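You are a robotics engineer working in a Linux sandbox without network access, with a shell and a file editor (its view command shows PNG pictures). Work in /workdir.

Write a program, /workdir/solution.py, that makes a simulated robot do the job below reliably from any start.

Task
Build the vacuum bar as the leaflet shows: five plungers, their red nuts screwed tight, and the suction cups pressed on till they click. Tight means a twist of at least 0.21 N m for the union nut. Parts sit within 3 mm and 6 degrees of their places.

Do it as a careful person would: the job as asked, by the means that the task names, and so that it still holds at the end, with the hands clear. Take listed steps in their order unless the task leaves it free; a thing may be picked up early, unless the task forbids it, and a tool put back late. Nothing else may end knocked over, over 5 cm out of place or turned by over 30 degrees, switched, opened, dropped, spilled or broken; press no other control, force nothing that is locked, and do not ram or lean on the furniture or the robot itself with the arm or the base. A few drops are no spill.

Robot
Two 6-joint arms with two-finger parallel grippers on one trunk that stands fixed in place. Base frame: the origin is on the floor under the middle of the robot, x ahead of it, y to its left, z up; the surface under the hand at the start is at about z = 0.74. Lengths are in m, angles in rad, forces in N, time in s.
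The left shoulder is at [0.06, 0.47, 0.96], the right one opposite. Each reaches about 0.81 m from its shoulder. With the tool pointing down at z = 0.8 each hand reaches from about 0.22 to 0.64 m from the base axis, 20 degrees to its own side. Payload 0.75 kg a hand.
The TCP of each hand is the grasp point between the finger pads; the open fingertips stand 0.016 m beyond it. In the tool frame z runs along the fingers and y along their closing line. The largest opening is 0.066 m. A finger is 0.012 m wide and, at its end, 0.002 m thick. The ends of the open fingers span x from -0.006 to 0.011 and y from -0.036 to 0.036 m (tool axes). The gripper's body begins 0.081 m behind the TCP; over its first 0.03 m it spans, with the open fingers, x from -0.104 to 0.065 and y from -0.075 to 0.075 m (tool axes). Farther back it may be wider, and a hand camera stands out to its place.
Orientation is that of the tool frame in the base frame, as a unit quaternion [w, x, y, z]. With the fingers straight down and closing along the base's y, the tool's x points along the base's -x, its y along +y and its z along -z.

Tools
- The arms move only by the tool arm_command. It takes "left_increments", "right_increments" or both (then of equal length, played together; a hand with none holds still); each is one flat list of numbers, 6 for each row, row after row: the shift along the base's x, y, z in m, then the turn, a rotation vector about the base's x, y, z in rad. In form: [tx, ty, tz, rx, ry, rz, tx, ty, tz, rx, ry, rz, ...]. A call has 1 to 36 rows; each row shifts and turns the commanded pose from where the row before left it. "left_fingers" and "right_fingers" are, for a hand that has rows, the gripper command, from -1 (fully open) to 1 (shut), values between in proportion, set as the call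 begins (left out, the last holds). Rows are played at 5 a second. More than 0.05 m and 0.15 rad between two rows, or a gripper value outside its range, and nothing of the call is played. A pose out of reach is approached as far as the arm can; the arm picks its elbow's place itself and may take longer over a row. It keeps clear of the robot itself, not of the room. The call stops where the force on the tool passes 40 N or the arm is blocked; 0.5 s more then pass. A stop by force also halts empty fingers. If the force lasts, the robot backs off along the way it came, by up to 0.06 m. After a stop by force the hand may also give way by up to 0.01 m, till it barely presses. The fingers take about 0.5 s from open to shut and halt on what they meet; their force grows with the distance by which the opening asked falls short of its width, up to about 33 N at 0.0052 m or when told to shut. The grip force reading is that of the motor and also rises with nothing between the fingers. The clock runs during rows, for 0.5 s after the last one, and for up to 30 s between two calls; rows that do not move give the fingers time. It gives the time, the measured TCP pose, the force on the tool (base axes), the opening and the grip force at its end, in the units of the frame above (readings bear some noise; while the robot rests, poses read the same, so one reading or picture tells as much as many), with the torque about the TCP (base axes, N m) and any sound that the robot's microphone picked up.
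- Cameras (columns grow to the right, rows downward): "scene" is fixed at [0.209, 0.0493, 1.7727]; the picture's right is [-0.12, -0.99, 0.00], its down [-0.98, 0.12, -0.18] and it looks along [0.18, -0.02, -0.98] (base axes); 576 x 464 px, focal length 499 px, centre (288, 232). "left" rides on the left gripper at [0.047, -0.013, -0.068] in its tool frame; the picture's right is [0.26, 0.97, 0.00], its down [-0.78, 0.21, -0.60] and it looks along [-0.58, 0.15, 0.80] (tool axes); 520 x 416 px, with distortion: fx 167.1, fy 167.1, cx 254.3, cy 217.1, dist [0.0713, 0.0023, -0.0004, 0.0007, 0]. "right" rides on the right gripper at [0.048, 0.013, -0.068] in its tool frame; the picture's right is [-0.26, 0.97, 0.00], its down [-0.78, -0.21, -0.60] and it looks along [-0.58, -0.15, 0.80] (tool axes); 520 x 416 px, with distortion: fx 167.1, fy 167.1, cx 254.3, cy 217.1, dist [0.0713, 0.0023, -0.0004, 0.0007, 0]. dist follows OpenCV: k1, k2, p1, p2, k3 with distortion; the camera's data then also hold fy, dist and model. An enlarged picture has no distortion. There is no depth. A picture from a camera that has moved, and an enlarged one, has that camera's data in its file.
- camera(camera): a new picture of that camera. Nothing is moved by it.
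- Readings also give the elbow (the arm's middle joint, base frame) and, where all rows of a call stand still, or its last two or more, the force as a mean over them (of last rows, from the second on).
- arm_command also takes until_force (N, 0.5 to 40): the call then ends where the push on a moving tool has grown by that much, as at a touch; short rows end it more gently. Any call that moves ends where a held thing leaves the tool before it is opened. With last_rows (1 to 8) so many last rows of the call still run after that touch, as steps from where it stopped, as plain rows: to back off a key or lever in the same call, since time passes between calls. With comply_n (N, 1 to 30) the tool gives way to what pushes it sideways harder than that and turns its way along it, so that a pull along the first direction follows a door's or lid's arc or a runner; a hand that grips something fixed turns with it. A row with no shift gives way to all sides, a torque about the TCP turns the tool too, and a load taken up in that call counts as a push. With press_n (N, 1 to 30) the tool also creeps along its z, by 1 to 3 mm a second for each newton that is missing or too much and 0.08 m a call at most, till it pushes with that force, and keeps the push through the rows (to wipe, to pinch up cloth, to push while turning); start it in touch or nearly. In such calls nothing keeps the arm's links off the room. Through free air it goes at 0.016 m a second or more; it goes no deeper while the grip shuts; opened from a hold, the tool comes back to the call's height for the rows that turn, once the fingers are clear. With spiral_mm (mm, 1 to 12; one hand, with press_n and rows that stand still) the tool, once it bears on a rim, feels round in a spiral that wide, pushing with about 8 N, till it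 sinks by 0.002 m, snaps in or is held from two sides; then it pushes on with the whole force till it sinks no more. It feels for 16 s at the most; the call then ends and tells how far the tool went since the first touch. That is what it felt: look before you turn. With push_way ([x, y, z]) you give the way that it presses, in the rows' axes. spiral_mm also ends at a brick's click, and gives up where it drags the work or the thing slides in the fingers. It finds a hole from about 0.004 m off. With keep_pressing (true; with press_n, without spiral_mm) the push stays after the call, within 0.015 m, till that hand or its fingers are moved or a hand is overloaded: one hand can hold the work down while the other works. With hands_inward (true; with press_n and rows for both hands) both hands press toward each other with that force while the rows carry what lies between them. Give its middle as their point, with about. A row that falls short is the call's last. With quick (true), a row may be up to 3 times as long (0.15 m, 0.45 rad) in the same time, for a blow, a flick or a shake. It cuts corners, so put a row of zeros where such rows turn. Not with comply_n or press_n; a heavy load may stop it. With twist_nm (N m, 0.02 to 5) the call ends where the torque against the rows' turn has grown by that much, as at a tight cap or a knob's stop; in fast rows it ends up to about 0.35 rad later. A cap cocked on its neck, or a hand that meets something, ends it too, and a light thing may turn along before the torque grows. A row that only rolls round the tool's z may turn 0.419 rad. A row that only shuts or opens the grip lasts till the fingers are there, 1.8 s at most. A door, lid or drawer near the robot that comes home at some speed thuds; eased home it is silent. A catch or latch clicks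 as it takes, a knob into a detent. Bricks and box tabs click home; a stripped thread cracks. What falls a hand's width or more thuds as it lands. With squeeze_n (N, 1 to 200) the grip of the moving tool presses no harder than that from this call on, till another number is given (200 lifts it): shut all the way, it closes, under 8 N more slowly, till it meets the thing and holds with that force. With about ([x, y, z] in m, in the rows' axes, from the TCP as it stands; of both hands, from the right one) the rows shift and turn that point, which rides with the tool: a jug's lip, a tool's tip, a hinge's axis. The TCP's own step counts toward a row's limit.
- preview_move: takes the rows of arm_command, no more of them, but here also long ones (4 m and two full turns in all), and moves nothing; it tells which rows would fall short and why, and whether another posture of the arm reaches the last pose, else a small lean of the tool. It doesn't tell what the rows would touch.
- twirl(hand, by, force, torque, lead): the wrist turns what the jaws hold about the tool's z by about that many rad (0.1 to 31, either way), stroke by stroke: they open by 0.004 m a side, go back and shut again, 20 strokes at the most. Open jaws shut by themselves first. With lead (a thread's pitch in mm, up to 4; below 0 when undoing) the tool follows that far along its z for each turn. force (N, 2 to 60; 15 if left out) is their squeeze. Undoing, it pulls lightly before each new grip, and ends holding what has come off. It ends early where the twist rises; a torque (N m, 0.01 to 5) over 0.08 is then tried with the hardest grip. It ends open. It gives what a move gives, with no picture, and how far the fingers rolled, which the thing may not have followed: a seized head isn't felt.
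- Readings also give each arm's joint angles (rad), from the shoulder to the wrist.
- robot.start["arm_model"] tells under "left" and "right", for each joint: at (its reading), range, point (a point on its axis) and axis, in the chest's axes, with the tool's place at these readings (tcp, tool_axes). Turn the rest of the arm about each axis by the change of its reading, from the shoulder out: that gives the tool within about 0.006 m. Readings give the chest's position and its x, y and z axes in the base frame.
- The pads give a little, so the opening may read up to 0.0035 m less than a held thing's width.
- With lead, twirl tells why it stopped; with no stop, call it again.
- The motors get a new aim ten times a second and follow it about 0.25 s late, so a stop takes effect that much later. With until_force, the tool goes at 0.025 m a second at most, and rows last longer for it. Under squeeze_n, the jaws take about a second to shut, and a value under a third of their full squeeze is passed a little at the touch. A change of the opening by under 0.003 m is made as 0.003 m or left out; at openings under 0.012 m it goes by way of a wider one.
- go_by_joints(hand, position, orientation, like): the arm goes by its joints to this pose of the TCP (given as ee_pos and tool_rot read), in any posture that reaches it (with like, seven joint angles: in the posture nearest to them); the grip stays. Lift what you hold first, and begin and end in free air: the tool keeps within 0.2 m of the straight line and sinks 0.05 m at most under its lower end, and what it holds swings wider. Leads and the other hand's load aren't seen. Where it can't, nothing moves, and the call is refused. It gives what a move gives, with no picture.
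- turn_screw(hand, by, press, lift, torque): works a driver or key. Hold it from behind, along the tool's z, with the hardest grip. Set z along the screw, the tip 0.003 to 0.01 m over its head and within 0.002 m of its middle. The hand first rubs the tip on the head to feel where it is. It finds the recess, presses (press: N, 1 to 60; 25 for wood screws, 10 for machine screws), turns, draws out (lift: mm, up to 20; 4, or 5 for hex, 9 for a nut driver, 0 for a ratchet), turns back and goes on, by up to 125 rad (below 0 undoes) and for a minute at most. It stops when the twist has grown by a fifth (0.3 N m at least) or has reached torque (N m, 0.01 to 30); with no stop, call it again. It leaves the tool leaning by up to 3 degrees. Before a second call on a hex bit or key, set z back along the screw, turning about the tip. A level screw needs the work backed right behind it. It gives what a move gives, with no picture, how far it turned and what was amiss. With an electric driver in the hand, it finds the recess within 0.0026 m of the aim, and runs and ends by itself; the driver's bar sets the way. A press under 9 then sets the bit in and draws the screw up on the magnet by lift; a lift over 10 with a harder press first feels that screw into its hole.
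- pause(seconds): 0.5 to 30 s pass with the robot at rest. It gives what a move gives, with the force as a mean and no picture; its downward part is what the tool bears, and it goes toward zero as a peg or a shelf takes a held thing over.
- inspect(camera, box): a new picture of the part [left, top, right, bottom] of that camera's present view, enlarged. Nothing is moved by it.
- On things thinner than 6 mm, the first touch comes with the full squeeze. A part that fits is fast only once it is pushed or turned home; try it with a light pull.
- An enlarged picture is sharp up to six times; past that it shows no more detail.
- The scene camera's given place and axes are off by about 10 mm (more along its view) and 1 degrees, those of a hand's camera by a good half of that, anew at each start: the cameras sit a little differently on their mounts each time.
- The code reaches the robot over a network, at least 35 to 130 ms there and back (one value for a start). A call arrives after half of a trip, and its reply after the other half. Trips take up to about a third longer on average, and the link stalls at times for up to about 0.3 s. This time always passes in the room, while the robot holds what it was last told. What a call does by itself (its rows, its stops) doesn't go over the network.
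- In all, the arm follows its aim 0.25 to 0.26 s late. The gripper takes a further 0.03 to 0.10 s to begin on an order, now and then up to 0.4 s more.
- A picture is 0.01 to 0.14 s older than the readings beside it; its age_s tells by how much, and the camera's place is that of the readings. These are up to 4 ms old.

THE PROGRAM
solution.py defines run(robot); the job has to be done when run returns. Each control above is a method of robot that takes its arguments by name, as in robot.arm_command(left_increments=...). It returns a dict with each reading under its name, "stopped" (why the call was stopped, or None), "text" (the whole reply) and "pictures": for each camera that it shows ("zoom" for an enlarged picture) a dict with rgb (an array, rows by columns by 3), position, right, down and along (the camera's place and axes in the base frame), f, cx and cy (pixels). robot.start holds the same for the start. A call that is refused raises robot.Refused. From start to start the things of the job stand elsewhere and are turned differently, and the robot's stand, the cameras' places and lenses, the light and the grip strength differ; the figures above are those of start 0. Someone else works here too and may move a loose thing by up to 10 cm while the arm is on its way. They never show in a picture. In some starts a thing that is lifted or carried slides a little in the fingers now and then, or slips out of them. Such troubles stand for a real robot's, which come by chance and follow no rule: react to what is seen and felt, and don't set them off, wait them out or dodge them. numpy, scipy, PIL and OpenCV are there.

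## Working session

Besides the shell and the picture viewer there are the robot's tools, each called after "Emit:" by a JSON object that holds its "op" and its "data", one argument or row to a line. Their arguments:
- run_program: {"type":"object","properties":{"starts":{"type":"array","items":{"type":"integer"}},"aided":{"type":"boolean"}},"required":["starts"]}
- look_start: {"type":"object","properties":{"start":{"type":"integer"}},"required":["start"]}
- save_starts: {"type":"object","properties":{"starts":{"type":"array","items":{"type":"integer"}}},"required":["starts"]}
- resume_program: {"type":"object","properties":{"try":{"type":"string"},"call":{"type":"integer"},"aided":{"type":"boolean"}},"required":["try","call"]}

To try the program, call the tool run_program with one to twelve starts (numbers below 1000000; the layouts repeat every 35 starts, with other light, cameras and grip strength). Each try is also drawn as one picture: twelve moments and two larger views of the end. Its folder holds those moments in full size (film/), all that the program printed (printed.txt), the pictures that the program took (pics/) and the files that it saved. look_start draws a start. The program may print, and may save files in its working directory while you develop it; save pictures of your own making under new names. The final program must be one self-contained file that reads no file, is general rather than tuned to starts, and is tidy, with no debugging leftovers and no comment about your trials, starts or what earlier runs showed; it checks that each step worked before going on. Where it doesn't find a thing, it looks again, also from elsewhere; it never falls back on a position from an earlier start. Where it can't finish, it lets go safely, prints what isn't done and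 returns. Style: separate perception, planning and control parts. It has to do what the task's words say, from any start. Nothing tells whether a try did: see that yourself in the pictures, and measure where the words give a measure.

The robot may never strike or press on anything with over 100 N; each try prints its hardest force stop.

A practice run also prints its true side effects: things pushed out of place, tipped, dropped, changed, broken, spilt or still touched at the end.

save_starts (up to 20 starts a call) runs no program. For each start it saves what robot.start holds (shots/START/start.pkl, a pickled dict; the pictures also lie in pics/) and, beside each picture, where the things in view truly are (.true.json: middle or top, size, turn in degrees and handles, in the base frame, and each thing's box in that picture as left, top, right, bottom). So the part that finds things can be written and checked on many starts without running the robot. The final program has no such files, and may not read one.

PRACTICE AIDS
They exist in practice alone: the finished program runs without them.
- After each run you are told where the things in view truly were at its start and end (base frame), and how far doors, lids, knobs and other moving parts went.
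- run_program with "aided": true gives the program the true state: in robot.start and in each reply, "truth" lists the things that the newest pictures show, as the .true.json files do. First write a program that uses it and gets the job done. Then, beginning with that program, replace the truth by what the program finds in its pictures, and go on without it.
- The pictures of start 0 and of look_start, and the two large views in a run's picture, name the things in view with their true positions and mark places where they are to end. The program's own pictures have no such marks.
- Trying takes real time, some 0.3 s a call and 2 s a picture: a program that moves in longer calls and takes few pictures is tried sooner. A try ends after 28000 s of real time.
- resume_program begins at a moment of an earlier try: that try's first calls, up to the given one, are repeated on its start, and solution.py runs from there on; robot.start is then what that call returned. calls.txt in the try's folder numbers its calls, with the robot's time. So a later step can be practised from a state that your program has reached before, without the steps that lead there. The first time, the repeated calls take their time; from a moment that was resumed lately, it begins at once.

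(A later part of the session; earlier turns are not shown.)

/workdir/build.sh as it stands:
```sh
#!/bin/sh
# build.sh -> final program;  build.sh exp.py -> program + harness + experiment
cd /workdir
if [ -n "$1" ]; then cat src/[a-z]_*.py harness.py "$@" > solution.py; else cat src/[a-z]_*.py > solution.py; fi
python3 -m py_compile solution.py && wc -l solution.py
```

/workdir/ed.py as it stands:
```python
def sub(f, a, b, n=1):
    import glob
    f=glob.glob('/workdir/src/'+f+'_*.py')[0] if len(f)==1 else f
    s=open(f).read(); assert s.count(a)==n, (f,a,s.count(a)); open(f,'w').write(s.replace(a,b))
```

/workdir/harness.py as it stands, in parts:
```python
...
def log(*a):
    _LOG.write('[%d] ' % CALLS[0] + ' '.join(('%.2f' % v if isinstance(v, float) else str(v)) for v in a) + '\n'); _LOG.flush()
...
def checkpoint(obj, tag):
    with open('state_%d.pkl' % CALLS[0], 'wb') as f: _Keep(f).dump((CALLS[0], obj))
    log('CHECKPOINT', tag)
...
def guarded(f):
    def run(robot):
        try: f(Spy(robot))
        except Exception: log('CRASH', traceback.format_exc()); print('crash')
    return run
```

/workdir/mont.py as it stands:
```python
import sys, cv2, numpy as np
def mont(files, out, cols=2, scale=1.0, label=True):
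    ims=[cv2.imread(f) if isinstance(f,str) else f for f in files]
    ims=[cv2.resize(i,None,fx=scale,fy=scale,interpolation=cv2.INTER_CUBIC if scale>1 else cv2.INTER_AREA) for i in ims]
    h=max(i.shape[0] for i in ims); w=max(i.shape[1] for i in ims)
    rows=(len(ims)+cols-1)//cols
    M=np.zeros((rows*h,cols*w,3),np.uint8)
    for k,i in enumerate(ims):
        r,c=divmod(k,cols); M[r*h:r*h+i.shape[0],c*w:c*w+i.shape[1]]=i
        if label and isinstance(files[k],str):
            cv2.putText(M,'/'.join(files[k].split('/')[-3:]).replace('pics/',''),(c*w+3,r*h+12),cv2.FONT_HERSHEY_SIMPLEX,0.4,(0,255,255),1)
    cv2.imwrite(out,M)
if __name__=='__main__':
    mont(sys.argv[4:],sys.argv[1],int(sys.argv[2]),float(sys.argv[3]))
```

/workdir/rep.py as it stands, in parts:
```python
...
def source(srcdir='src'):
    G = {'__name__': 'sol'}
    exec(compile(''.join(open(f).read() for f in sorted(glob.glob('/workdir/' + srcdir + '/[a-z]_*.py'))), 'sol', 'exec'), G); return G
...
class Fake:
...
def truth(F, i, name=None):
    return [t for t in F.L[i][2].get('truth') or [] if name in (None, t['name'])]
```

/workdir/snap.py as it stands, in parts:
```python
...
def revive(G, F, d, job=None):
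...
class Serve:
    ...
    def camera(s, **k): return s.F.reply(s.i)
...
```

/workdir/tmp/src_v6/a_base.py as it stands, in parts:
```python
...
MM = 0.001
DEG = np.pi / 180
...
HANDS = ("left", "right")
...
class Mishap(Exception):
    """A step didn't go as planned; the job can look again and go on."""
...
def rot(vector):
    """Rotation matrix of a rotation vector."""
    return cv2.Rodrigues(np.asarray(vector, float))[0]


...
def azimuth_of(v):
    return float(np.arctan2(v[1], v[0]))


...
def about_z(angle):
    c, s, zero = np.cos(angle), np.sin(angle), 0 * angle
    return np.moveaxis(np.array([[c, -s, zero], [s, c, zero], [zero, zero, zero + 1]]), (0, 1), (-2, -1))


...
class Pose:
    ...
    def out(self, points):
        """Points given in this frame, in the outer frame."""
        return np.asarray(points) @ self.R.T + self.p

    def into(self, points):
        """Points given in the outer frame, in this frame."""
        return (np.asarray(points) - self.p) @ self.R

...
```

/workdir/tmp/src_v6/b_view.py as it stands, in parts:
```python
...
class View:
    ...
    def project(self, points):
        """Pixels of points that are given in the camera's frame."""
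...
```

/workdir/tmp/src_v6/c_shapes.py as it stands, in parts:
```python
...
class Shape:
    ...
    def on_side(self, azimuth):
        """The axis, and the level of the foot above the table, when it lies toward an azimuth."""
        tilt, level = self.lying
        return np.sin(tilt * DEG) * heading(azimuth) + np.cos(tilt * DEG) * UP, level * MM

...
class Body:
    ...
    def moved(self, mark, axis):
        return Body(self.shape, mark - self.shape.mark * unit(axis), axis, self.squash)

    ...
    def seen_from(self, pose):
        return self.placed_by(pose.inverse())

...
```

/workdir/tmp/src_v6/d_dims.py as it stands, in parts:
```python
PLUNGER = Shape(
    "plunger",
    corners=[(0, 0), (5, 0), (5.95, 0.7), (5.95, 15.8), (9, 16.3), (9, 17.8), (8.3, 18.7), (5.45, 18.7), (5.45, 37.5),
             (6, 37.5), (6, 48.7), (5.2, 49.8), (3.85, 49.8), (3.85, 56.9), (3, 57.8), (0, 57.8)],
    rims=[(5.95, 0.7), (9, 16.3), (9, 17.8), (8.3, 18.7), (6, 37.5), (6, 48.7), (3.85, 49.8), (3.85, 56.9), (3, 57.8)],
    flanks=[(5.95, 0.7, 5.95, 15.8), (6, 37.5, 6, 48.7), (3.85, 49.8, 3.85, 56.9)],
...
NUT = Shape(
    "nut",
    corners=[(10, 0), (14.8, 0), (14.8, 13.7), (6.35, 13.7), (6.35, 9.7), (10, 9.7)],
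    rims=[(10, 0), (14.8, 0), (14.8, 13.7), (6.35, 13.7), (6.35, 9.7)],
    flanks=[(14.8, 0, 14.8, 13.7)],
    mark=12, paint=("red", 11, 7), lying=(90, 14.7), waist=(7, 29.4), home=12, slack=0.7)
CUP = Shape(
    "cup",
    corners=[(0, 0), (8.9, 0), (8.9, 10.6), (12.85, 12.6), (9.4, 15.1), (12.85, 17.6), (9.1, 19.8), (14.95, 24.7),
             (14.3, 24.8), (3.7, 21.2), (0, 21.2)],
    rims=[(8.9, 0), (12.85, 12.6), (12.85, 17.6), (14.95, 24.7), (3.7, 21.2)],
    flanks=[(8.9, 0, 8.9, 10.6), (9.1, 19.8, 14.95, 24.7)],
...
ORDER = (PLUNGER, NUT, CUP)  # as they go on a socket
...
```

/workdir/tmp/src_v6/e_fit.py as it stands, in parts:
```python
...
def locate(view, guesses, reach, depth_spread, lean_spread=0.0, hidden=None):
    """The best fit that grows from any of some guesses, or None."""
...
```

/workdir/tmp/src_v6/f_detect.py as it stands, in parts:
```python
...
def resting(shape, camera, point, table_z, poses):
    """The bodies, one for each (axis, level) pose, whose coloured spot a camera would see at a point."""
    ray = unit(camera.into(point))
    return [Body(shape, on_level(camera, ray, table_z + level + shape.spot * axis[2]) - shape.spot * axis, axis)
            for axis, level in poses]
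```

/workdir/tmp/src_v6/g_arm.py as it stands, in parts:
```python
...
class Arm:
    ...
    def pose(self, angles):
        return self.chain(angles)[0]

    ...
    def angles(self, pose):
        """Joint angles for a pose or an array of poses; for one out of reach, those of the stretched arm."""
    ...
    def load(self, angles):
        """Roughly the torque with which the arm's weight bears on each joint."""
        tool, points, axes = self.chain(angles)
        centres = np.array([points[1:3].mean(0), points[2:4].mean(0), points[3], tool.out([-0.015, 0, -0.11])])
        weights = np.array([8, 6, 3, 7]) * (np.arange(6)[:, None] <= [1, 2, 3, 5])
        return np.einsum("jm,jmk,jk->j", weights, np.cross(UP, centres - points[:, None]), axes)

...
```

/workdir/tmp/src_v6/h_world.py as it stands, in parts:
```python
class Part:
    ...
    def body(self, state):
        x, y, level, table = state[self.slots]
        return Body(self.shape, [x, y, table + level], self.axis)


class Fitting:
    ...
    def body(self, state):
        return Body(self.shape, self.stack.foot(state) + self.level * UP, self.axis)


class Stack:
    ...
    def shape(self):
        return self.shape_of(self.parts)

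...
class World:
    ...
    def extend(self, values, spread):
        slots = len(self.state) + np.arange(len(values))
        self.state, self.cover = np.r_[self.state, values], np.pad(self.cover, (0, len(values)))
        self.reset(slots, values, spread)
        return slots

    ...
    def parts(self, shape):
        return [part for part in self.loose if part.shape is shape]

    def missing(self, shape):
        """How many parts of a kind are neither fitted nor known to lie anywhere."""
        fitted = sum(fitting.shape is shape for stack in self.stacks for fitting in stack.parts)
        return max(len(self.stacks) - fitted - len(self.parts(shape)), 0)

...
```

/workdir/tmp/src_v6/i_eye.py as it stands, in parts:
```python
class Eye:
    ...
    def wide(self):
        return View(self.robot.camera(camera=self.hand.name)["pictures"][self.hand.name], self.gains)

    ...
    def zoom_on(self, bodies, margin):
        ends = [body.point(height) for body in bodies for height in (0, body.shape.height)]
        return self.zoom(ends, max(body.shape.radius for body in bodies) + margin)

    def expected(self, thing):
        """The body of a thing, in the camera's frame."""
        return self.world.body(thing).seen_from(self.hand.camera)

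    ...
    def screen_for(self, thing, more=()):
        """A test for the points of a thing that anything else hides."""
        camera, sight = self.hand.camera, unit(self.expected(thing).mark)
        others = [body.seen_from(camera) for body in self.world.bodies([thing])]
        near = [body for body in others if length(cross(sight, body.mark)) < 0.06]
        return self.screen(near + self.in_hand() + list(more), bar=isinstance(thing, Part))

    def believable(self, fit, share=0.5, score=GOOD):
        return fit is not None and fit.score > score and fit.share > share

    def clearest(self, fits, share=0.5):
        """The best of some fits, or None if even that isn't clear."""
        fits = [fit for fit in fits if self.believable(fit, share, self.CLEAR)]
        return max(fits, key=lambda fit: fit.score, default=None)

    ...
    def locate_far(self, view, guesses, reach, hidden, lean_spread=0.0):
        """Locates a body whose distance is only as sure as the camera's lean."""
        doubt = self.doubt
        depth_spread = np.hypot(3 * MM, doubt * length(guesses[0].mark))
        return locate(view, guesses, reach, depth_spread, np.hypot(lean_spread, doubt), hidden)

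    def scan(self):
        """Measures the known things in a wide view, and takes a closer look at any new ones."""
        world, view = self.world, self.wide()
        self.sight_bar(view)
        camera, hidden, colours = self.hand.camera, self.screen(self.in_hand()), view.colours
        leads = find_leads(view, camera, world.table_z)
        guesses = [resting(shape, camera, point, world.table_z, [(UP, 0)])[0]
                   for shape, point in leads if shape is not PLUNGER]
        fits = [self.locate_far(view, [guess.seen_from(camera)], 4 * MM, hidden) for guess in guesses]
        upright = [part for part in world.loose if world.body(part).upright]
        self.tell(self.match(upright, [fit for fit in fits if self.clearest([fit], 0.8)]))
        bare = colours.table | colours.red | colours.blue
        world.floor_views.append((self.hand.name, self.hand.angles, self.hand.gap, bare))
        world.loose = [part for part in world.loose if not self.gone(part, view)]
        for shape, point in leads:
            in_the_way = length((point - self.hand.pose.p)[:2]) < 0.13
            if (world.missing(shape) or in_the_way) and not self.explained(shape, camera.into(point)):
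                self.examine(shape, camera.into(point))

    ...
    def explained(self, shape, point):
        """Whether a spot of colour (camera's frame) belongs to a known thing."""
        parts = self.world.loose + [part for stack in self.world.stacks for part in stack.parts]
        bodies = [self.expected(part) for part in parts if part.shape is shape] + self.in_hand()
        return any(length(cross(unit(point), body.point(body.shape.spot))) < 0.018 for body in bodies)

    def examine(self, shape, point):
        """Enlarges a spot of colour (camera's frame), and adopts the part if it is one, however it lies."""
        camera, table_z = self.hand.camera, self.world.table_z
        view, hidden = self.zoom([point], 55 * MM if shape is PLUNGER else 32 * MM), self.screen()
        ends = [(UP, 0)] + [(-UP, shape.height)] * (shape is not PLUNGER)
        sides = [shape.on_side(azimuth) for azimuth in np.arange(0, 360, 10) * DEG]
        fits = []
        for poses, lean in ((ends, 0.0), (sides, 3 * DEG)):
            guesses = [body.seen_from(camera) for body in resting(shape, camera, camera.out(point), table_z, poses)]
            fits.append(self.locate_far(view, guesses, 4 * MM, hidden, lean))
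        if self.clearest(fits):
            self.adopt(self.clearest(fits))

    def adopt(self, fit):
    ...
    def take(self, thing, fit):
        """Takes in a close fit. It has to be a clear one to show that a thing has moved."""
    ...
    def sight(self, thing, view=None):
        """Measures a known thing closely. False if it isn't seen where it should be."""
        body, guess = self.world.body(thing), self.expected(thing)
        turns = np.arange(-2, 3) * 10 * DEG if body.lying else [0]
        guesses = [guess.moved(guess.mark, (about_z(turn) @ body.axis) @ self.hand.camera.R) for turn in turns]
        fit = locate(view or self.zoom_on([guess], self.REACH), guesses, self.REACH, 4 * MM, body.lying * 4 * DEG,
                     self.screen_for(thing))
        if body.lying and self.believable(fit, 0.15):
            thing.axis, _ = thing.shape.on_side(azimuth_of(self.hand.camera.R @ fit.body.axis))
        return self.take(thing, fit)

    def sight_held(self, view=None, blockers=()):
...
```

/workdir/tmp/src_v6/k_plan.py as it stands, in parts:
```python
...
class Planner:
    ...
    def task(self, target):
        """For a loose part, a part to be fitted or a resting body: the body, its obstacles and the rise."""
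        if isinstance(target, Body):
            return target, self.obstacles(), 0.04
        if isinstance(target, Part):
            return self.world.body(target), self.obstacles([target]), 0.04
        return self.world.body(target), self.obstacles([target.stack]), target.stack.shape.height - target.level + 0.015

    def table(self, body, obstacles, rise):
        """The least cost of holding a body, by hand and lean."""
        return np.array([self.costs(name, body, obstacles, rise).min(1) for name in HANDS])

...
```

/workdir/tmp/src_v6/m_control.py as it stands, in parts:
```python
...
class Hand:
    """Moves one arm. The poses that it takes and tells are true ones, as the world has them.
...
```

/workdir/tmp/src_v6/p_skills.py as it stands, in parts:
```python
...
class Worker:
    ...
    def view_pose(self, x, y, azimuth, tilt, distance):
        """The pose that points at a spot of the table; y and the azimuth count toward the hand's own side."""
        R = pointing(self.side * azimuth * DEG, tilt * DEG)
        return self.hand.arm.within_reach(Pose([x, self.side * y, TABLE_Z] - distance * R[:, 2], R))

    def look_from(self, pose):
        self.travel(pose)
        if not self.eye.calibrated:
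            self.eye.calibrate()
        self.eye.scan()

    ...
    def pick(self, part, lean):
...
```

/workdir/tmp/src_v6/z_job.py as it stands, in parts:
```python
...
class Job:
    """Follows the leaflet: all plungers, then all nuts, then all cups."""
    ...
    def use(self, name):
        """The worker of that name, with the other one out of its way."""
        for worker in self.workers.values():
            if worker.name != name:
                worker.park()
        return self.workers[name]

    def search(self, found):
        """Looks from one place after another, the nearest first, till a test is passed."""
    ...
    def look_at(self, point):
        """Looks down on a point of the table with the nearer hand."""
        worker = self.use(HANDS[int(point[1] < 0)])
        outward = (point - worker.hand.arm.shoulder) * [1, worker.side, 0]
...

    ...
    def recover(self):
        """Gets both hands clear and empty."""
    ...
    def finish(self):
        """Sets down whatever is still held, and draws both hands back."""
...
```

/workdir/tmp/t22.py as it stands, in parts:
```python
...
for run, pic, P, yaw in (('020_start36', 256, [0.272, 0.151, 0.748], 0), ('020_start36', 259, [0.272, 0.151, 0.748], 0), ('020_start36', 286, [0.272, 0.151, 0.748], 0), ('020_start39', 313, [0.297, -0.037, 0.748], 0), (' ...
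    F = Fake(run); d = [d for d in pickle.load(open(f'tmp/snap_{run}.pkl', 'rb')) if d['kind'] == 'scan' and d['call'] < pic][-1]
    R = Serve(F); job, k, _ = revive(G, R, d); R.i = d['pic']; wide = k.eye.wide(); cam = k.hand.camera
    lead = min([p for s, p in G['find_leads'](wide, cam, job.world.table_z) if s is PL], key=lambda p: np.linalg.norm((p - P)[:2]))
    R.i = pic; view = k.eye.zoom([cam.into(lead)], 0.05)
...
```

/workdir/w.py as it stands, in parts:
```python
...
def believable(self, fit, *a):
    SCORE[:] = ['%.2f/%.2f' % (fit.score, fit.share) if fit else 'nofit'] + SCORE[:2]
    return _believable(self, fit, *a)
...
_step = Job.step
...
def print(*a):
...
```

```bash
cd /workdir && cat an_end.py; ./py an_end.py 020_start52 020_start54 020_start38 020_start40 020_start50 2>&1 | tail -30; ls runs/020_start52 | head -20; cat harness.py; cat rep.py
```

```text
# true end state of cups (last seen tilt, z), nuts past angle
from rep import *
for run in sys.argv[1:]:
    L,_=logof(run); last={}; bars=[]
    for i,(n,k,r) in enumerate(L):
        if not r.get('pictures'): continue
        for t in r.get('truth') or []:
            if t['name']=='vacuum bar': bar=t; bars.append((i,t['centre'],t['yaw']))
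        for t in r.get('truth') or []:
            if t['name'] in('suction cup','union nut','spring plunger') and t['centre'][2]>.8:
                a=np.radians(bar['yaw']%180); u=np.array([np.cos(a),np.sin(a)]); d=np.subtract(t['centre'],bar['centre'])[:2]; n=round(d@u/.07)
                if np.linalg.norm(d-n*.07*u)<.01: last[t['name'],n]=t
    print(run[4:],*[n[:3]+' '+','.join('%d/%d'%(last[n,k]['tilt'],round(last[n,k]['centre'][2]*1000)%100) if (n,k) in last else '--' for k in range(-2,3)) for n in ('suction cup','union nut','spring plunger')],'bar %.0f'%(1000*np.linalg.norm(np.subtract(bars[-1][1],bars[0][1]))))
start52 suc 1/52,2/53,1/53,0/52,0/53 uni 0/7,0/7,0/7,0/7,0/7 spr 0/19,0/19,0/19,0/19,0/19 bar 5
start54 suc 1/53,0/53,0/52,2/53,2/53 uni 0/7,0/7,0/7,0/7,0/7 spr 0/19,0/19,0/19,0/19,0/19 bar 3
start38 suc --,0/52,0/52,1/52,0/52 uni 0/7,0/7,0/7,0/7,0/7 spr 0/19,0/19,0/19,0/19,0/19 bar 2
start40 suc 2/53,0/52,--,1/53,0/53 uni 0/7,0/7,0/7,0/7,0/7 spr 0/19,0/19,0/19,0/19,0/19 bar 6
start50 suc --,--,--,--,-- uni 0/7,0/7,--,0/7,0/7 spr 0/19,0/19,0/19,0/19,0/19 bar 4
calls.txt
film
film.png
fit_0010_0001.jpg
fit_0010_0002.jpg
fit_0011_0003.jpg
fit_0011_0004.jpg
fit_0012_0005.jpg
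fit_0012_0006.jpg
fit_0013_0007.jpg
fit_0013_0008.jpg
fit_0014_0009.jpg
fit_0014_0010.jpg
fit_0015_0011.jpg
fit_0015_0012.jpg
fit_0016_0013.jpg
fit_0016_0014.jpg
fit_0017_0015.jpg
fit_0017_0016.jpg
fit_0018_0017.jpg
# ---------------- development harness ----------------
import pickle, time, traceback, os, sys
np.set_printoptions(precision=1, suppress=True, linewidth=220, formatter={'float': lambda v: '%.1f' % v})
_LOG = open('out.txt', 'w')
CALLS = [0]
def log(*a):
    _LOG.write('[%d] ' % CALLS[0] + ' '.join(('%.2f' % v if isinstance(v, float) else str(v)) for v in a) + '\n'); _LOG.flush()
class Spy:
    def __init__(s, robot):
        s.robot = robot; s.start = robot.start; s.Refused = robot.Refused; s.f = open('log.pkl', 'wb'); s.truth = robot.start.get('truth')
        pickle.dump(('start', {}, robot.start), s.f)
    def __getattr__(s, name):
        if name.startswith('__'): raise AttributeError(name)
        def call(**kw):
            r = getattr(s.robot, name)(**kw); CALLS[0] += 1
            q = dict(r); q['pictures'] = {c: {k: v for k, v in p.items() if k != 'rgb'} for c, p in r.get('pictures', {}).items()}
            pickle.dump((name, kw, q), s.f); s.f.flush()
            if r.get('truth'): s.truth = r['truth']
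            return r
        return call
def overlay(view, bodies, hidden=None, size=300, text=''):
    px = [Outline(view, b, hidden).pixels for b in bodies]; A = np.vstack(px)
    if not len(A): return
    c = (A.min(0) + A.max(0)) / 2; r = (A.max(0) - A.min(0)).max() * 0.65 + 8
    s = size / 2 / r; M = np.array([[-s, 0, size / 2 + s * c[0]], [0, -s, size / 2 + s * c[1]]])
    im = cv2.warpAffine((255 * (view.rgb[..., ::-1] / 255.) ** 0.75).astype(np.uint8), M, (size, size), flags=cv2.INTER_CUBIC)
    for p in -A * s + M[:, 2]: cv2.circle(im, tuple(np.round(p * 16).astype(int)), 10, (255, 0, 255), -1, cv2.LINE_AA, 4)
    cv2.putText(im, text, (2, 12), 0, 0.42, (0, 255, 255), 1, cv2.LINE_AA)
    return im
_locate = locate
_N = [0]
def locate(view, guesses, reach, depth_spread, lean_spread=0.0, hidden=None, **kw):
    fit = _locate(view, guesses, reach, depth_spread, lean_spread, hidden, **kw)
    if fit is not None and view.f > 200:
        _N[0] += 1
        im = overlay(view, [fit.body], hidden, text='%d %s %.2f %.2f' % (CALLS[0], fit.body.shape.name, fit.score, fit.share))
        if im is not None: cv2.imwrite('fit_%04d_%04d.jpg' % (CALLS[0], _N[0]), im)
    return fit
def show(hand, tag='', goal=None):
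    r = hand.reply; P = hand.pose
    e = '' if goal is None else 'miss %s %s' % (P.step_to(goal)[:3] * 1000, P.step_to(goal)[3:] / DEG)
    log(tag, hand.name[0], 'p', P.p * 1000, e, 'F', hand.reading('contact_force'), 'Tz %.2f' % (hand.reading('wrist_torque') @ P.R[:, 2]), 'gap %.1f' % (hand.gap * 1000), 'gf', r[hand.name + '_finger_force'], r['stopped'] or '', *[k + '=' + str(v) for k, v in r.items() if not k.startswith(('left_', 'right_', 'chest', 'pictures', 'text', 'stopped', 'truth', 'left joints', 'right joints', 'arm_model'))])
class _Keep(pickle.Pickler):
    def persistent_id(s, o):
        if isinstance(o, Spy): return 'robot'
        if isinstance(o, Shape): return o.name
        if isinstance(o, type) and o.__name__ == 'Refused': return 'Refused'
    def reducer_override(s, o):
        if isinstance(o, type) and globals().get(o.__name__) is o and o.__module__ == __name__: return (eval, ('__import__("builtins").SOL[%r]' % o.__name__,))
        return NotImplemented
def checkpoint(obj, tag):
    with open('state_%d.pkl' % CALLS[0], 'wb') as f: _Keep(f).dump((CALLS[0], obj))
    log('CHECKPOINT', tag)
def restore(path, robot):
    import builtins; builtins.SOL = globals()
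    u = pickle.Unpickler(open(path, 'rb'))
    class U(pickle.Unpickler):
        def persistent_load(s, k): return robot if k == 'robot' else robot.Refused if k == 'Refused' else {x.name: x for x in (PLUNGER, NUT, CUP, SOCKET)}[k]
    CALLS[0], obj = U(open(path, 'rb')).load()
    return obj
def guarded(f):
    def run(robot):
        try: f(Spy(robot))
        except Exception: log('CRASH', traceback.format_exc()); print('crash')
    return run
# replay(run, srcdir) -> namespace; Fake robot that serves logged replies (pictures are re-cut if the zoom box differs)
import sys, glob, pickle, os, numpy as np, cv2
np.set_printoptions(precision=1, suppress=True, linewidth=220)
class Stop(Exception): pass
def source(srcdir='src'):
    G = {'__name__': 'sol'}
    exec(compile(''.join(open(f).read() for f in sorted(glob.glob('/workdir/' + srcdir + '/[a-z]_*.py'))), 'sol', 'exec'), G); return G
def logof(run):
    L = []; f = open(f'/workdir/runs/{run}/log.pkl', 'rb')
    while True:
        try: L.append(pickle.load(f))
        except EOFError: break
    files = sorted([p for p in glob.glob(f'/workdir/runs/{run}/pics/*.png') if not os.path.basename(p).startswith('000')], key=lambda p: int(os.path.basename(p).split('_')[0]))
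    return L, dict(zip([i for i, l in enumerate(L) if i and l[2].get('pictures')], files))
class Fake:
    class Refused(Exception): pass
    def __init__(s, run, upto=10**6):
        s.L, s.files = logof(run); s.start = s.L[0][2]; s.i = 0; s.upto = upto
    def reply(s, i):
        r = s.L[i][2]
        if r.get('pictures'): r = dict(r); r['pictures'] = {c: dict(p, rgb=cv2.imread(s.files[i])[..., ::-1]) for c, p in r['pictures'].items()}
        return r
    def __getattr__(s, name):
        def call(**kw):
            if s.i + 1 >= min(len(s.L), s.upto): raise Stop
            s.i += 1
            n, k, r = s.L[s.i]
            if n != name or (n == 'inspect' and np.abs(np.subtract(k['box'], kw['box'])).max() > 3): print('DIVERGED', s.i, n, name); raise Stop
            return s.reply(s.i)
        return call
def upto(run, n, srcdir='tmp/src_v4'):
    G = source(srcdir); F = Fake(run, n + 1); job = G['Job'](F); G['print'] = lambda *a: None
    try: job.build()
    except Stop: pass
    return G, F, job
def truth(F, i, name=None):
    return [t for t in F.L[i][2].get('truth') or [] if name in (None, t['name'])]
```

```bash
cd /workdir && grep -H "Going on" runs/019_*/out.txt runs/017_*/out.txt | cut -c1-150 | awk -F'PRINT' '{print $2}' | sort | uniq -c | sort -rn | head; for r in 39 40 54; do grep -n -B4 -A2 "Going on" runs/020_start$r/out.txt | grep -B5 -A2 -i "left the tool\|slipped" | grep -v "test," | cut -c1-220 | grep -B3 -A1 "stopped: \|slipped" | head -8; echo; done
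```

```text
     26  Going on after: a cup wouldn't go on
      9  Going on after: the bar isn't where it was
      6  Going on after: no nut can be brought to a free socket
      6  Going on after: no cup can be brought to a free socket
      6  Going on after: a plunger isn't where it was
      4  Going on after: a cup isn't where it was
      4 
      3  Going on after: the right hand has no room for the cup
      3  Going on after: a nut isn't where it was
      2  Going on after: lost sight of the socket
232-[283]  . r t335 n3 p [344.6 -74.9 784.5] e [-0.6 0.7 0.9] az 150 F [1.0 1.3 3.5] T 0.09 gap 28.6    
233-[284]  . r t336 n3 p [344.5 -75.0 784.0]  az 150 F [0.7 -0.7 3.6] T -0.03 gap 10.5    squeeze_n=200
234-[285]  . r t338 n10 p [345.0 -72.5 897.4] e [2.3 1.0 -36.6] az 150 F [2.7 4.1 1.6] T 0.03 gap 0.0 stopped in row 5 (right hand): the held thing left the tool; the commanded pose is now the measured one   
235:[285] PRINT Going on after: the right arm stopped: stopped in row 5 (right hand): the held thing left the tool; the commanded pose is now the measured one
236-[285] l.get_clear()

562-[438]  . l t605 n1 p [635.7 125.0 745.6] e [0.1 0.1 -0.8] az 60 F [6.1 -3.2 3.1] T 0.01 gap 43.9    
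563-[439]  . l t607 n3 p [635.9 125.6 746.2]  az 60 F [2.3 -0.7 2.8] T -0.04 gap 28.1    squeeze_n=200
564-[440]  . l t609 n11 p [634.1 126.7 866.8] e [-1.8 0.0 -29.4] az 60 F [-12.4 7.4 -1.9] T 0.06 gap 0.0 stopped in row 6 (left hand): the held thing left the tool; the commanded pose is now the measured one   
565:[440] PRINT Going on after: the left arm stopped: stopped in row 6 (left hand): the held thing left the tool; the commanded pose is now the measured one
566-[440] l.get_clear()

1077-[838]  . l t1196 n2 p [323.3 296.6 743.8] e [-0.2 0.2 -1.0] az 60 F [-2.0 2.0 2.8] T 0.02 gap 45.9    
1078-[839]  . l t1197 n3 p [323.2 297.2 743.3]  az 60 F [-3.8 1.9 4.3] T 0.01 gap 28.4    squeeze_n=200
1079-[840]  . l t1200 n10 p [324.1 297.9 851.7] e [0.3 1.1 -41.7] az 60 F [1.0 -0.8 1.6] T 0.01 gap 0.0 stopped in row 5 (left hand): the held thing left the tool; the commanded pose is now the measured one   
1080:[840] PRINT Going on after: the left arm stopped: stopped in row 5 (left hand): the held thing left the tool; the commanded pose is now the measured one
1081-[840] l.get_clear()
```

```bash
cd /workdir && cat > tmp/e30.py <<'EOF'
from ed import sub
sub('i', '''        fits = []
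        for poses, lean in ((ends, 0.0), (sides, 3 * DEG)):
            guesses = [body.seen_from(camera) for body in resting(shape, camera, camera.out(point), table_z, poses)]
            fits.append(self.locate_far(view, guesses, 4 * MM, hidden, lean))
        if self.clearest(fits):
''', '''        fits = []
        for poses, lean in ((ends, 0.0), (sides, 3 * DEG)):
            guesses = [body.seen_from(camera) for body in resting(shape, camera, camera.out(point), table_z, poses)]
            fits.append(self.locate_far(view, guesses, (4 if shape is PLUNGER else 8) * MM, hidden, lean))
        fits.append(self.sharpen(view, fits[-1], hidden))
        if self.clearest(fits):
''')
sub('i', '''    def scan(self):
''', '''    def swung(self, body, degrees):
        """A body (camera's frame), turned about the upright by each of some angles."""
        return [body.moved(body.mark, rot(turn * DEG * self.hand.camera.R[2]) @ body.axis) for turn in degrees]

    def sharpen(self, view, fit, hidden):
        """Tries the rough fit of a lying body in finer steps of its direction."""
        return fit and locate(view, self.swung(fit.body, range(-9, 10, 3)), 3 * MM, 4 * MM, 4 * DEG, hidden)

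    def scan(self):
''')
sub('i', '''        body, guess = self.world.body(thing), self.expected(thing)
        turns = np.arange(-2, 3) * 10 * DEG if body.lying else [0]
        guesses = [guess.moved(guess.mark, (about_z(turn) @ body.axis) @ self.hand.camera.R) for turn in turns]
        fit = locate(view or self.zoom_on([guess], self.REACH), guesses, self.REACH, 4 * MM, body.lying * 4 * DEG,
                     self.screen_for(thing))
        if body.lying and self.believable(fit, 0.15):
            thing.axis, _ = thing.shape.on_side(azimuth_of(self.hand.camera.R @ fit.body.axis))
        return self.take(thing, fit)
''', '''        guess, hidden = self.expected(thing), self.screen_for(thing)
        view = view or self.zoom_on([guess], self.REACH)
        if not self.world.body(thing).lying:
            return self.take(thing, locate(view, [guess], self.REACH, 4 * MM, hidden=hidden))
        rough = locate(view, self.swung(guess, range(-20, 21, 10)), self.REACH, 4 * MM, 4 * DEG, hidden)
        fit = self.sharpen(view, rough, hidden)
        if self.believable(fit, 0.15):
            thing.axis, _ = thing.shape.on_side(azimuth_of(self.hand.camera.R @ fit.body.axis))
        return self.take(thing, fit)
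''')
EOF
./py tmp/e30.py; cat py; cat > tmp/t23.py <<'EOF'
# re-run examine (current src) on the zooms that a logged scan took: t23.py RUN firstcall lastcall
from rep import *
from snap import *
import mont, time
G = source('src'); DEG, MM = G['DEG'], G['MM']; ims = []
run, a, b = sys.argv[1], int(sys.argv[2]), int(sys.argv[3]); F = Fake(run)
for d in pickle.load(open(f'tmp/snap_{run}.pkl', 'rb')):
    if d['kind'] != 'scan' or not a <= d['call'] <= b: continue
    R = Serve(F); job, k, _ = revive(G, R, d); R.i = d['call'] + 1; wide = k.eye.wide(); cam = k.hand.camera
    zooms = []
    for i in range(R.i + 1, len(F.L)):
        if F.L[i][0] != 'inspect': break
        zooms.append(i)
    for s, p in G['find_leads'](wide, cam, job.world.table_z):
        q = cam.into(p); px = k.eye.lens.project(q)
        if k.eye.explained(s, q): continue
        z = [i for i in zooms if np.linalg.norm(np.reshape(F.L[i][1]['box'], (2, 2)).mean(0) - px) < 12]
        if not z: continue
        R.i = z[-1]; FITS = []; k.eye.adopt = lambda f: None
        c = k.eye.clearest; k.eye.clearest = lambda fits, *a: FITS.extend(fits); t = time.time(); k.eye.examine(s, q); del k.eye.clearest
        T = [t for t in truth(F, R.i) if s.name in t['name'] and np.linalg.norm(np.subtract(t['centre'], p)[:2]) < 0.045]
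        print(R.i, s.name, p * 1000, ['%.2f/%.2f' % (f.score, f.share) if f else '-' for f in FITS], 'TRUE %s tilt %s' % (T[0]['centre'], T[0].get('tilt')) if T else '', '%.1fs' % (time.time() - t))
EOF
./py tmp/t23.py 020_start36 240 300; ./py tmp/t23.py 020_start39 284 340;  ./py tmp/t23.py 020_start40 780 880
```

```text
#!/bin/sh
cd /workdir; OMP_NUM_THREADS=1 PYTHONPATH=/workdir:$PYTHONPATH exec python3 "$@"
247 plunger [639.3 548.7 794.2] ['0.09/1.00', '0.13/0.83', '0.15/0.83']  0.5s
247 plunger [641.8 536.3 794.2] ['0.08/1.00', '0.15/0.46', '0.16/0.47']  0.5s
248 plunger [515.2 317.1 794.2] ['0.01/0.45', '0.07/0.77', '0.08/0.75']  0.6s
251 plunger [634.9 703.1 794.2] ['0.05/1.00', '0.20/0.46', '0.21/0.49']  0.4s
252 plunger [634.4 546.6 794.2] ['0.11/1.00', '0.15/1.00', '0.17/1.00']  0.5s
255 plunger [450.5 122.8 794.2] ['0.07/0.99', '0.50/0.10', '0.69/0.07']  0.6s
256 plunger [282.8 193.7 794.2] ['0.10/1.00', '0.38/1.00', '0.57/1.00'] TRUE [0.272, 0.151, 0.748] tilt 96 0.6s
263 plunger [ 655.2 -178.   794. ] ['0.12/0.70', '0.30/0.11', '0.39/0.10']  0.5s
264 plunger [ 637.1 -130.6  794. ] ['0.07/1.00', '0.26/1.00', '0.27/1.00']  0.5s
265 plunger [599.    5.9 794. ] ['0.15/1.00', '0.27/1.00', '0.28/1.00']  0.7s
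269 plunger [ 635.1 -128.1  794. ] ['0.09/1.00', '0.29/1.00', '0.29/1.00']  0.5s
270 plunger [598.1   8.5 794. ] ['0.15/1.00', '0.28/1.00', '0.29/1.00']  0.6s
271 plunger [619.7  90.3 794. ] ['0.17/1.00', '0.27/1.00', '0.30/1.00']  0.7s
275 plunger [623.8  86.9 794. ] ['0.21/1.00', '0.37/0.81', '0.38/0.81']  0.6s
276 plunger [605.6   0.2 794. ] ['0.18/1.00', '0.29/1.00', '0.31/1.00']  0.7s
277 plunger [ 639.6 -135.   794. ] ['0.10/1.00', '0.28/1.00', '0.29/1.00']  0.6s
278 plunger [ 654.2 -179.6  794. ] ['0.09/1.00', '0.25/1.00', '0.25/1.00']  0.6s
279 plunger [ 659.6 -279.6  794. ] ['0.06/1.00', '0.22/1.00', '0.22/1.00']  0.5s
284 plunger [617.5  83.7 793.9] ['0.15/0.87', '0.41/0.27', '0.43/0.28']  0.5s
285 plunger [592.   -4.  793.9] ['0.13/1.00', '0.27/1.00', '0.29/1.00']  0.6s
286 plunger [298.9 139.6 793.9] ['0.11/1.00', '0.40/1.00', '0.61/0.99'] TRUE [0.272, 0.151, 0.748] tilt 96 0.7s
291 plunger [ 707.3 -110.7  794.6] ['0.09/1.00', '0.22/1.00', '0.22/1.00']  0.5s
292 plunger [ 727.  -149.6  794.6] ['0.05/1.00', '0.14/1.00', '0.18/1.00']  0.5s
293 plunger [433.6  64.9 794.6] ['0.03/0.13', '0.11/0.30', '0.14/0.27'] TRUE [0.43, 0.032, 0.008] tilt 96 0.9s
294 plunger [275.5 -42.8 794.6] ['0.12/1.00', '0.31/1.00', '0.53/1.00'] TRUE [0.297, -0.037, 0.748] tilt 96 0.7s
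297 plunger [ 703.5 -111.3  794.5] ['0.09/1.00', '0.15/1.00', '0.19/1.00']  0.6s
298 plunger [ 722.8 -150.2  794.5] ['0.06/1.00', '0.18/1.00', '0.22/1.00']  1.0s
299 plunger [431.1  62.9 794.5] ['0.06/0.31', '0.11/0.20', '0.13/0.19'] TRUE [0.43, 0.032, 0.008] tilt 96 0.5s
300 plunger [275.3 -43.6 794.5] ['0.14/1.00', '0.31/1.00', '0.53/1.00'] TRUE [0.297, -0.037, 0.748] tilt 96 0.8s
304 plunger [ 708.1 -111.2  794.5] ['0.07/1.00', '0.27/1.00', '0.28/1.00']  0.7s
305 plunger [ 725.  -150.   794.5] ['0.07/1.00', '0.15/1.00', '0.16/1.00']  1.1s
306 plunger [430.7  97.6 794.5] ['0.08/1.00', '0.12/0.33', '0.13/0.33']  0.6s
313 plunger [268.8 -42.  794.5] ['0.12/1.00', '0.39/1.00', '0.50/1.00'] TRUE [0.297, -0.037, 0.748] tilt 96 0.6s
317 plunger [714.1 105.4 794.4] ['0.17/1.00', '0.31/1.00', '0.31/1.00']  0.5s
318 plunger [678.    7.  794.4] ['0.12/1.00', '0.24/1.00', '0.26/1.00']  0.6s
319 plunger [271.5 -40.7 794.4] ['0.13/1.00', '0.31/1.00', '0.49/1.00'] TRUE [0.297, -0.037, 0.748] tilt 96 0.6s
323 plunger [264.6 -67.7 794.4] ['0.11/1.00', '0.36/1.00', '0.56/1.00'] TRUE [0.297, -0.037, 0.748] tilt 96 0.6s
326 plunger [ 720.3 -252.   794.3] ['0.07/1.00', '0.20/1.00', '0.21/1.00']  0.5s
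327 plunger [ 724.8 -154.   794.3] ['0.07/1.00', '0.15/1.00', '0.16/1.00']  0.6s
331 plunger [ 721.5 -250.   794.3] ['0.05/1.00', '0.15/1.00', '0.16/1.00']  0.6s
335 plunger [ 727.7 -151.2  794.3] ['0.06/1.00', '0.20/1.00', '0.20/1.00']  0.7s
336 plunger [ 716.3 -115.3  794.3] ['0.10/1.00', '0.26/0.98', '0.27/0.98']  0.9s
337 plunger [ 723.7 -249.4  794.3] ['0.05/1.00', '0.18/1.00', '0.18/1.00']  0.6s
341 plunger [ 729.  -153.5  794.3] ['0.05/1.00', '0.19/1.00', '0.23/1.00']  0.7s
342 plunger [ 724.4 -251.3  794.3] ['0.06/1.00', '0.15/1.00', '0.19/1.00']  0.8s
343 plunger [ 718.5 -120.2  794.3] ['0.14/1.00', '0.26/1.00', '0.25/1.00']  0.6s
344 plunger [722.9  92.  794.3] ['0.12/1.00', '0.31/1.00', '0.32/1.00']  0.7s
345 plunger [697.2 -15.9 794.3] ['0.16/1.00', '0.29/1.00', '0.30/1.00']  0.7s
792 cup [531.  -31.3 754.8] ['0.59/0.69', '0.12/0.95', '0.16/0.93'] TRUE [0.529, -0.034, 0.752] tilt 0 1.1s
795 cup [531.8 -30.3 754.9] ['0.61/0.70', '0.12/0.95', '0.15/0.93'] TRUE [0.529, -0.034, 0.752] tilt 0 1.2s
816 cup [531.8 -26.1 755. ] ['0.62/0.66', '0.17/0.71', '0.19/0.77'] TRUE [0.529, -0.034, 0.752] tilt 0 0.7s
817 plunger [510.5 -80.6 794. ] ['0.15/0.55', '0.43/0.19', '0.42/0.19'] TRUE [0.492, -0.054, 0.819] tilt 0 0.6s
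824 cup [529.6 -19.1 755. ] ['0.60/1.00', '0.27/1.00', '0.28/1.00'] TRUE [0.529, -0.034, 0.752] tilt 0 0.6s
844 cup [533.4 -30.3 754.9] ['0.74/0.61', '0.25/0.66', '0.44/0.64'] TRUE [0.529, -0.034, 0.752] tilt 0 0.8s
866 cup [541.2 -34.9 754.7] ['0.16/0.49', '0.25/0.82', '0.27/0.81'] TRUE [0.529, -0.034, 0.752] tilt 0 0.9s
870 cup [528.1 -23.8 754.7] ['0.60/1.00', '0.20/1.00', '0.21/1.00'] TRUE [0.529, -0.034, 0.752] tilt 0 0.8s
871 plunger [520.5 -85.8 793.7] ['0.15/0.90', '0.19/0.31', '0.20/0.23'] TRUE [0.492, -0.054, 0.819] tilt 0 0.5s
```

```bash
cd /workdir && cat > x_fall.py <<'EOF'
# ---------------- experiment (practice only): where do parts end that fall in the lift? ----------------
_send = Hand.send
FALL = {'armed': False}
def send(self, rows, **o):
    rows = np.round(rows, 4)
    if FALL['armed'] and self.held is not None and np.sum(rows[:, 2]) > 0.07:
        FALL['armed'] = False; h = FALL['rng'].uniform(0.05, 0.10); z = np.cumsum(rows[:, 2]); k = int(np.argmin(np.abs(z - h))) + 1
        _send(self, rows[:k]); log('DROPPING', self.held.shape.name, self.pose.p * 1000)
        _send(self, rows[k:], gap=self.gap + 8 * MM); _send(self, np.zeros((3, 6)), gap=0)
        raise Mishap('test drop')
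    return _send(self, rows, **o)
Hand.send = send
def _fall(robot):
    FALL['rng'] = np.random.default_rng(int(abs(robot.start['left_ee_pos'][0]) * 1e4 + abs(robot.start['right_ee_pos'][1]) * 1e7))
    job = Job(robot); world, planner = job.world, job.planner
    while job.survey: _step(job)
    job.search(lambda: world.bar_sure and not any(world.missing(s) for s in ORDER))
    todo = world.parts(PLUNGER) + world.parts(NUT)[:3] + world.parts(CUP)[:3]
    for part in todo:
        if part not in world.loose: continue
        foot = world.body(part).foot
        try:
            tab = planner.table(*planner.task(part)); h, l = np.unravel_index(tab.argmin(), tab.shape)
            if np.isinf(tab.min()): log('SKIP'); continue
            worker = job.use(HANDS[h]); FALL['armed'] = True
            log('ORIGIN', part.shape.name, foot * 1000, world.body(part).upright)
            worker.pick(part, planner.LEANS[l])
        except (Mishap, robot.Refused) as m: log('MISHAP', m)
        FALL['armed'] = False
        try:
            job.recover(); worker.eye.scan(); job.look_at(foot); log('LOOKED', part.shape.name, world.missing(part.shape))
        except (Mishap, robot.Refused) as m: log('MISHAP2', m)
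    for name in HANDS:
        for view in Job.VIEWS[1:]: job.use(name).look_from(job.workers[name].view_pose(*view))
    job.finish(); robot.camera(camera='scene'); checkpoint(job, 'end'); log('END')
run = guarded(_fall)
EOF
./build.sh w.py x_fall.py; rm -f runs/020_*/state_*.pkl; df -h . | tail -1
```

```text
2502 solution.py
/dev/vda        252G   16G   66G  20% /
```

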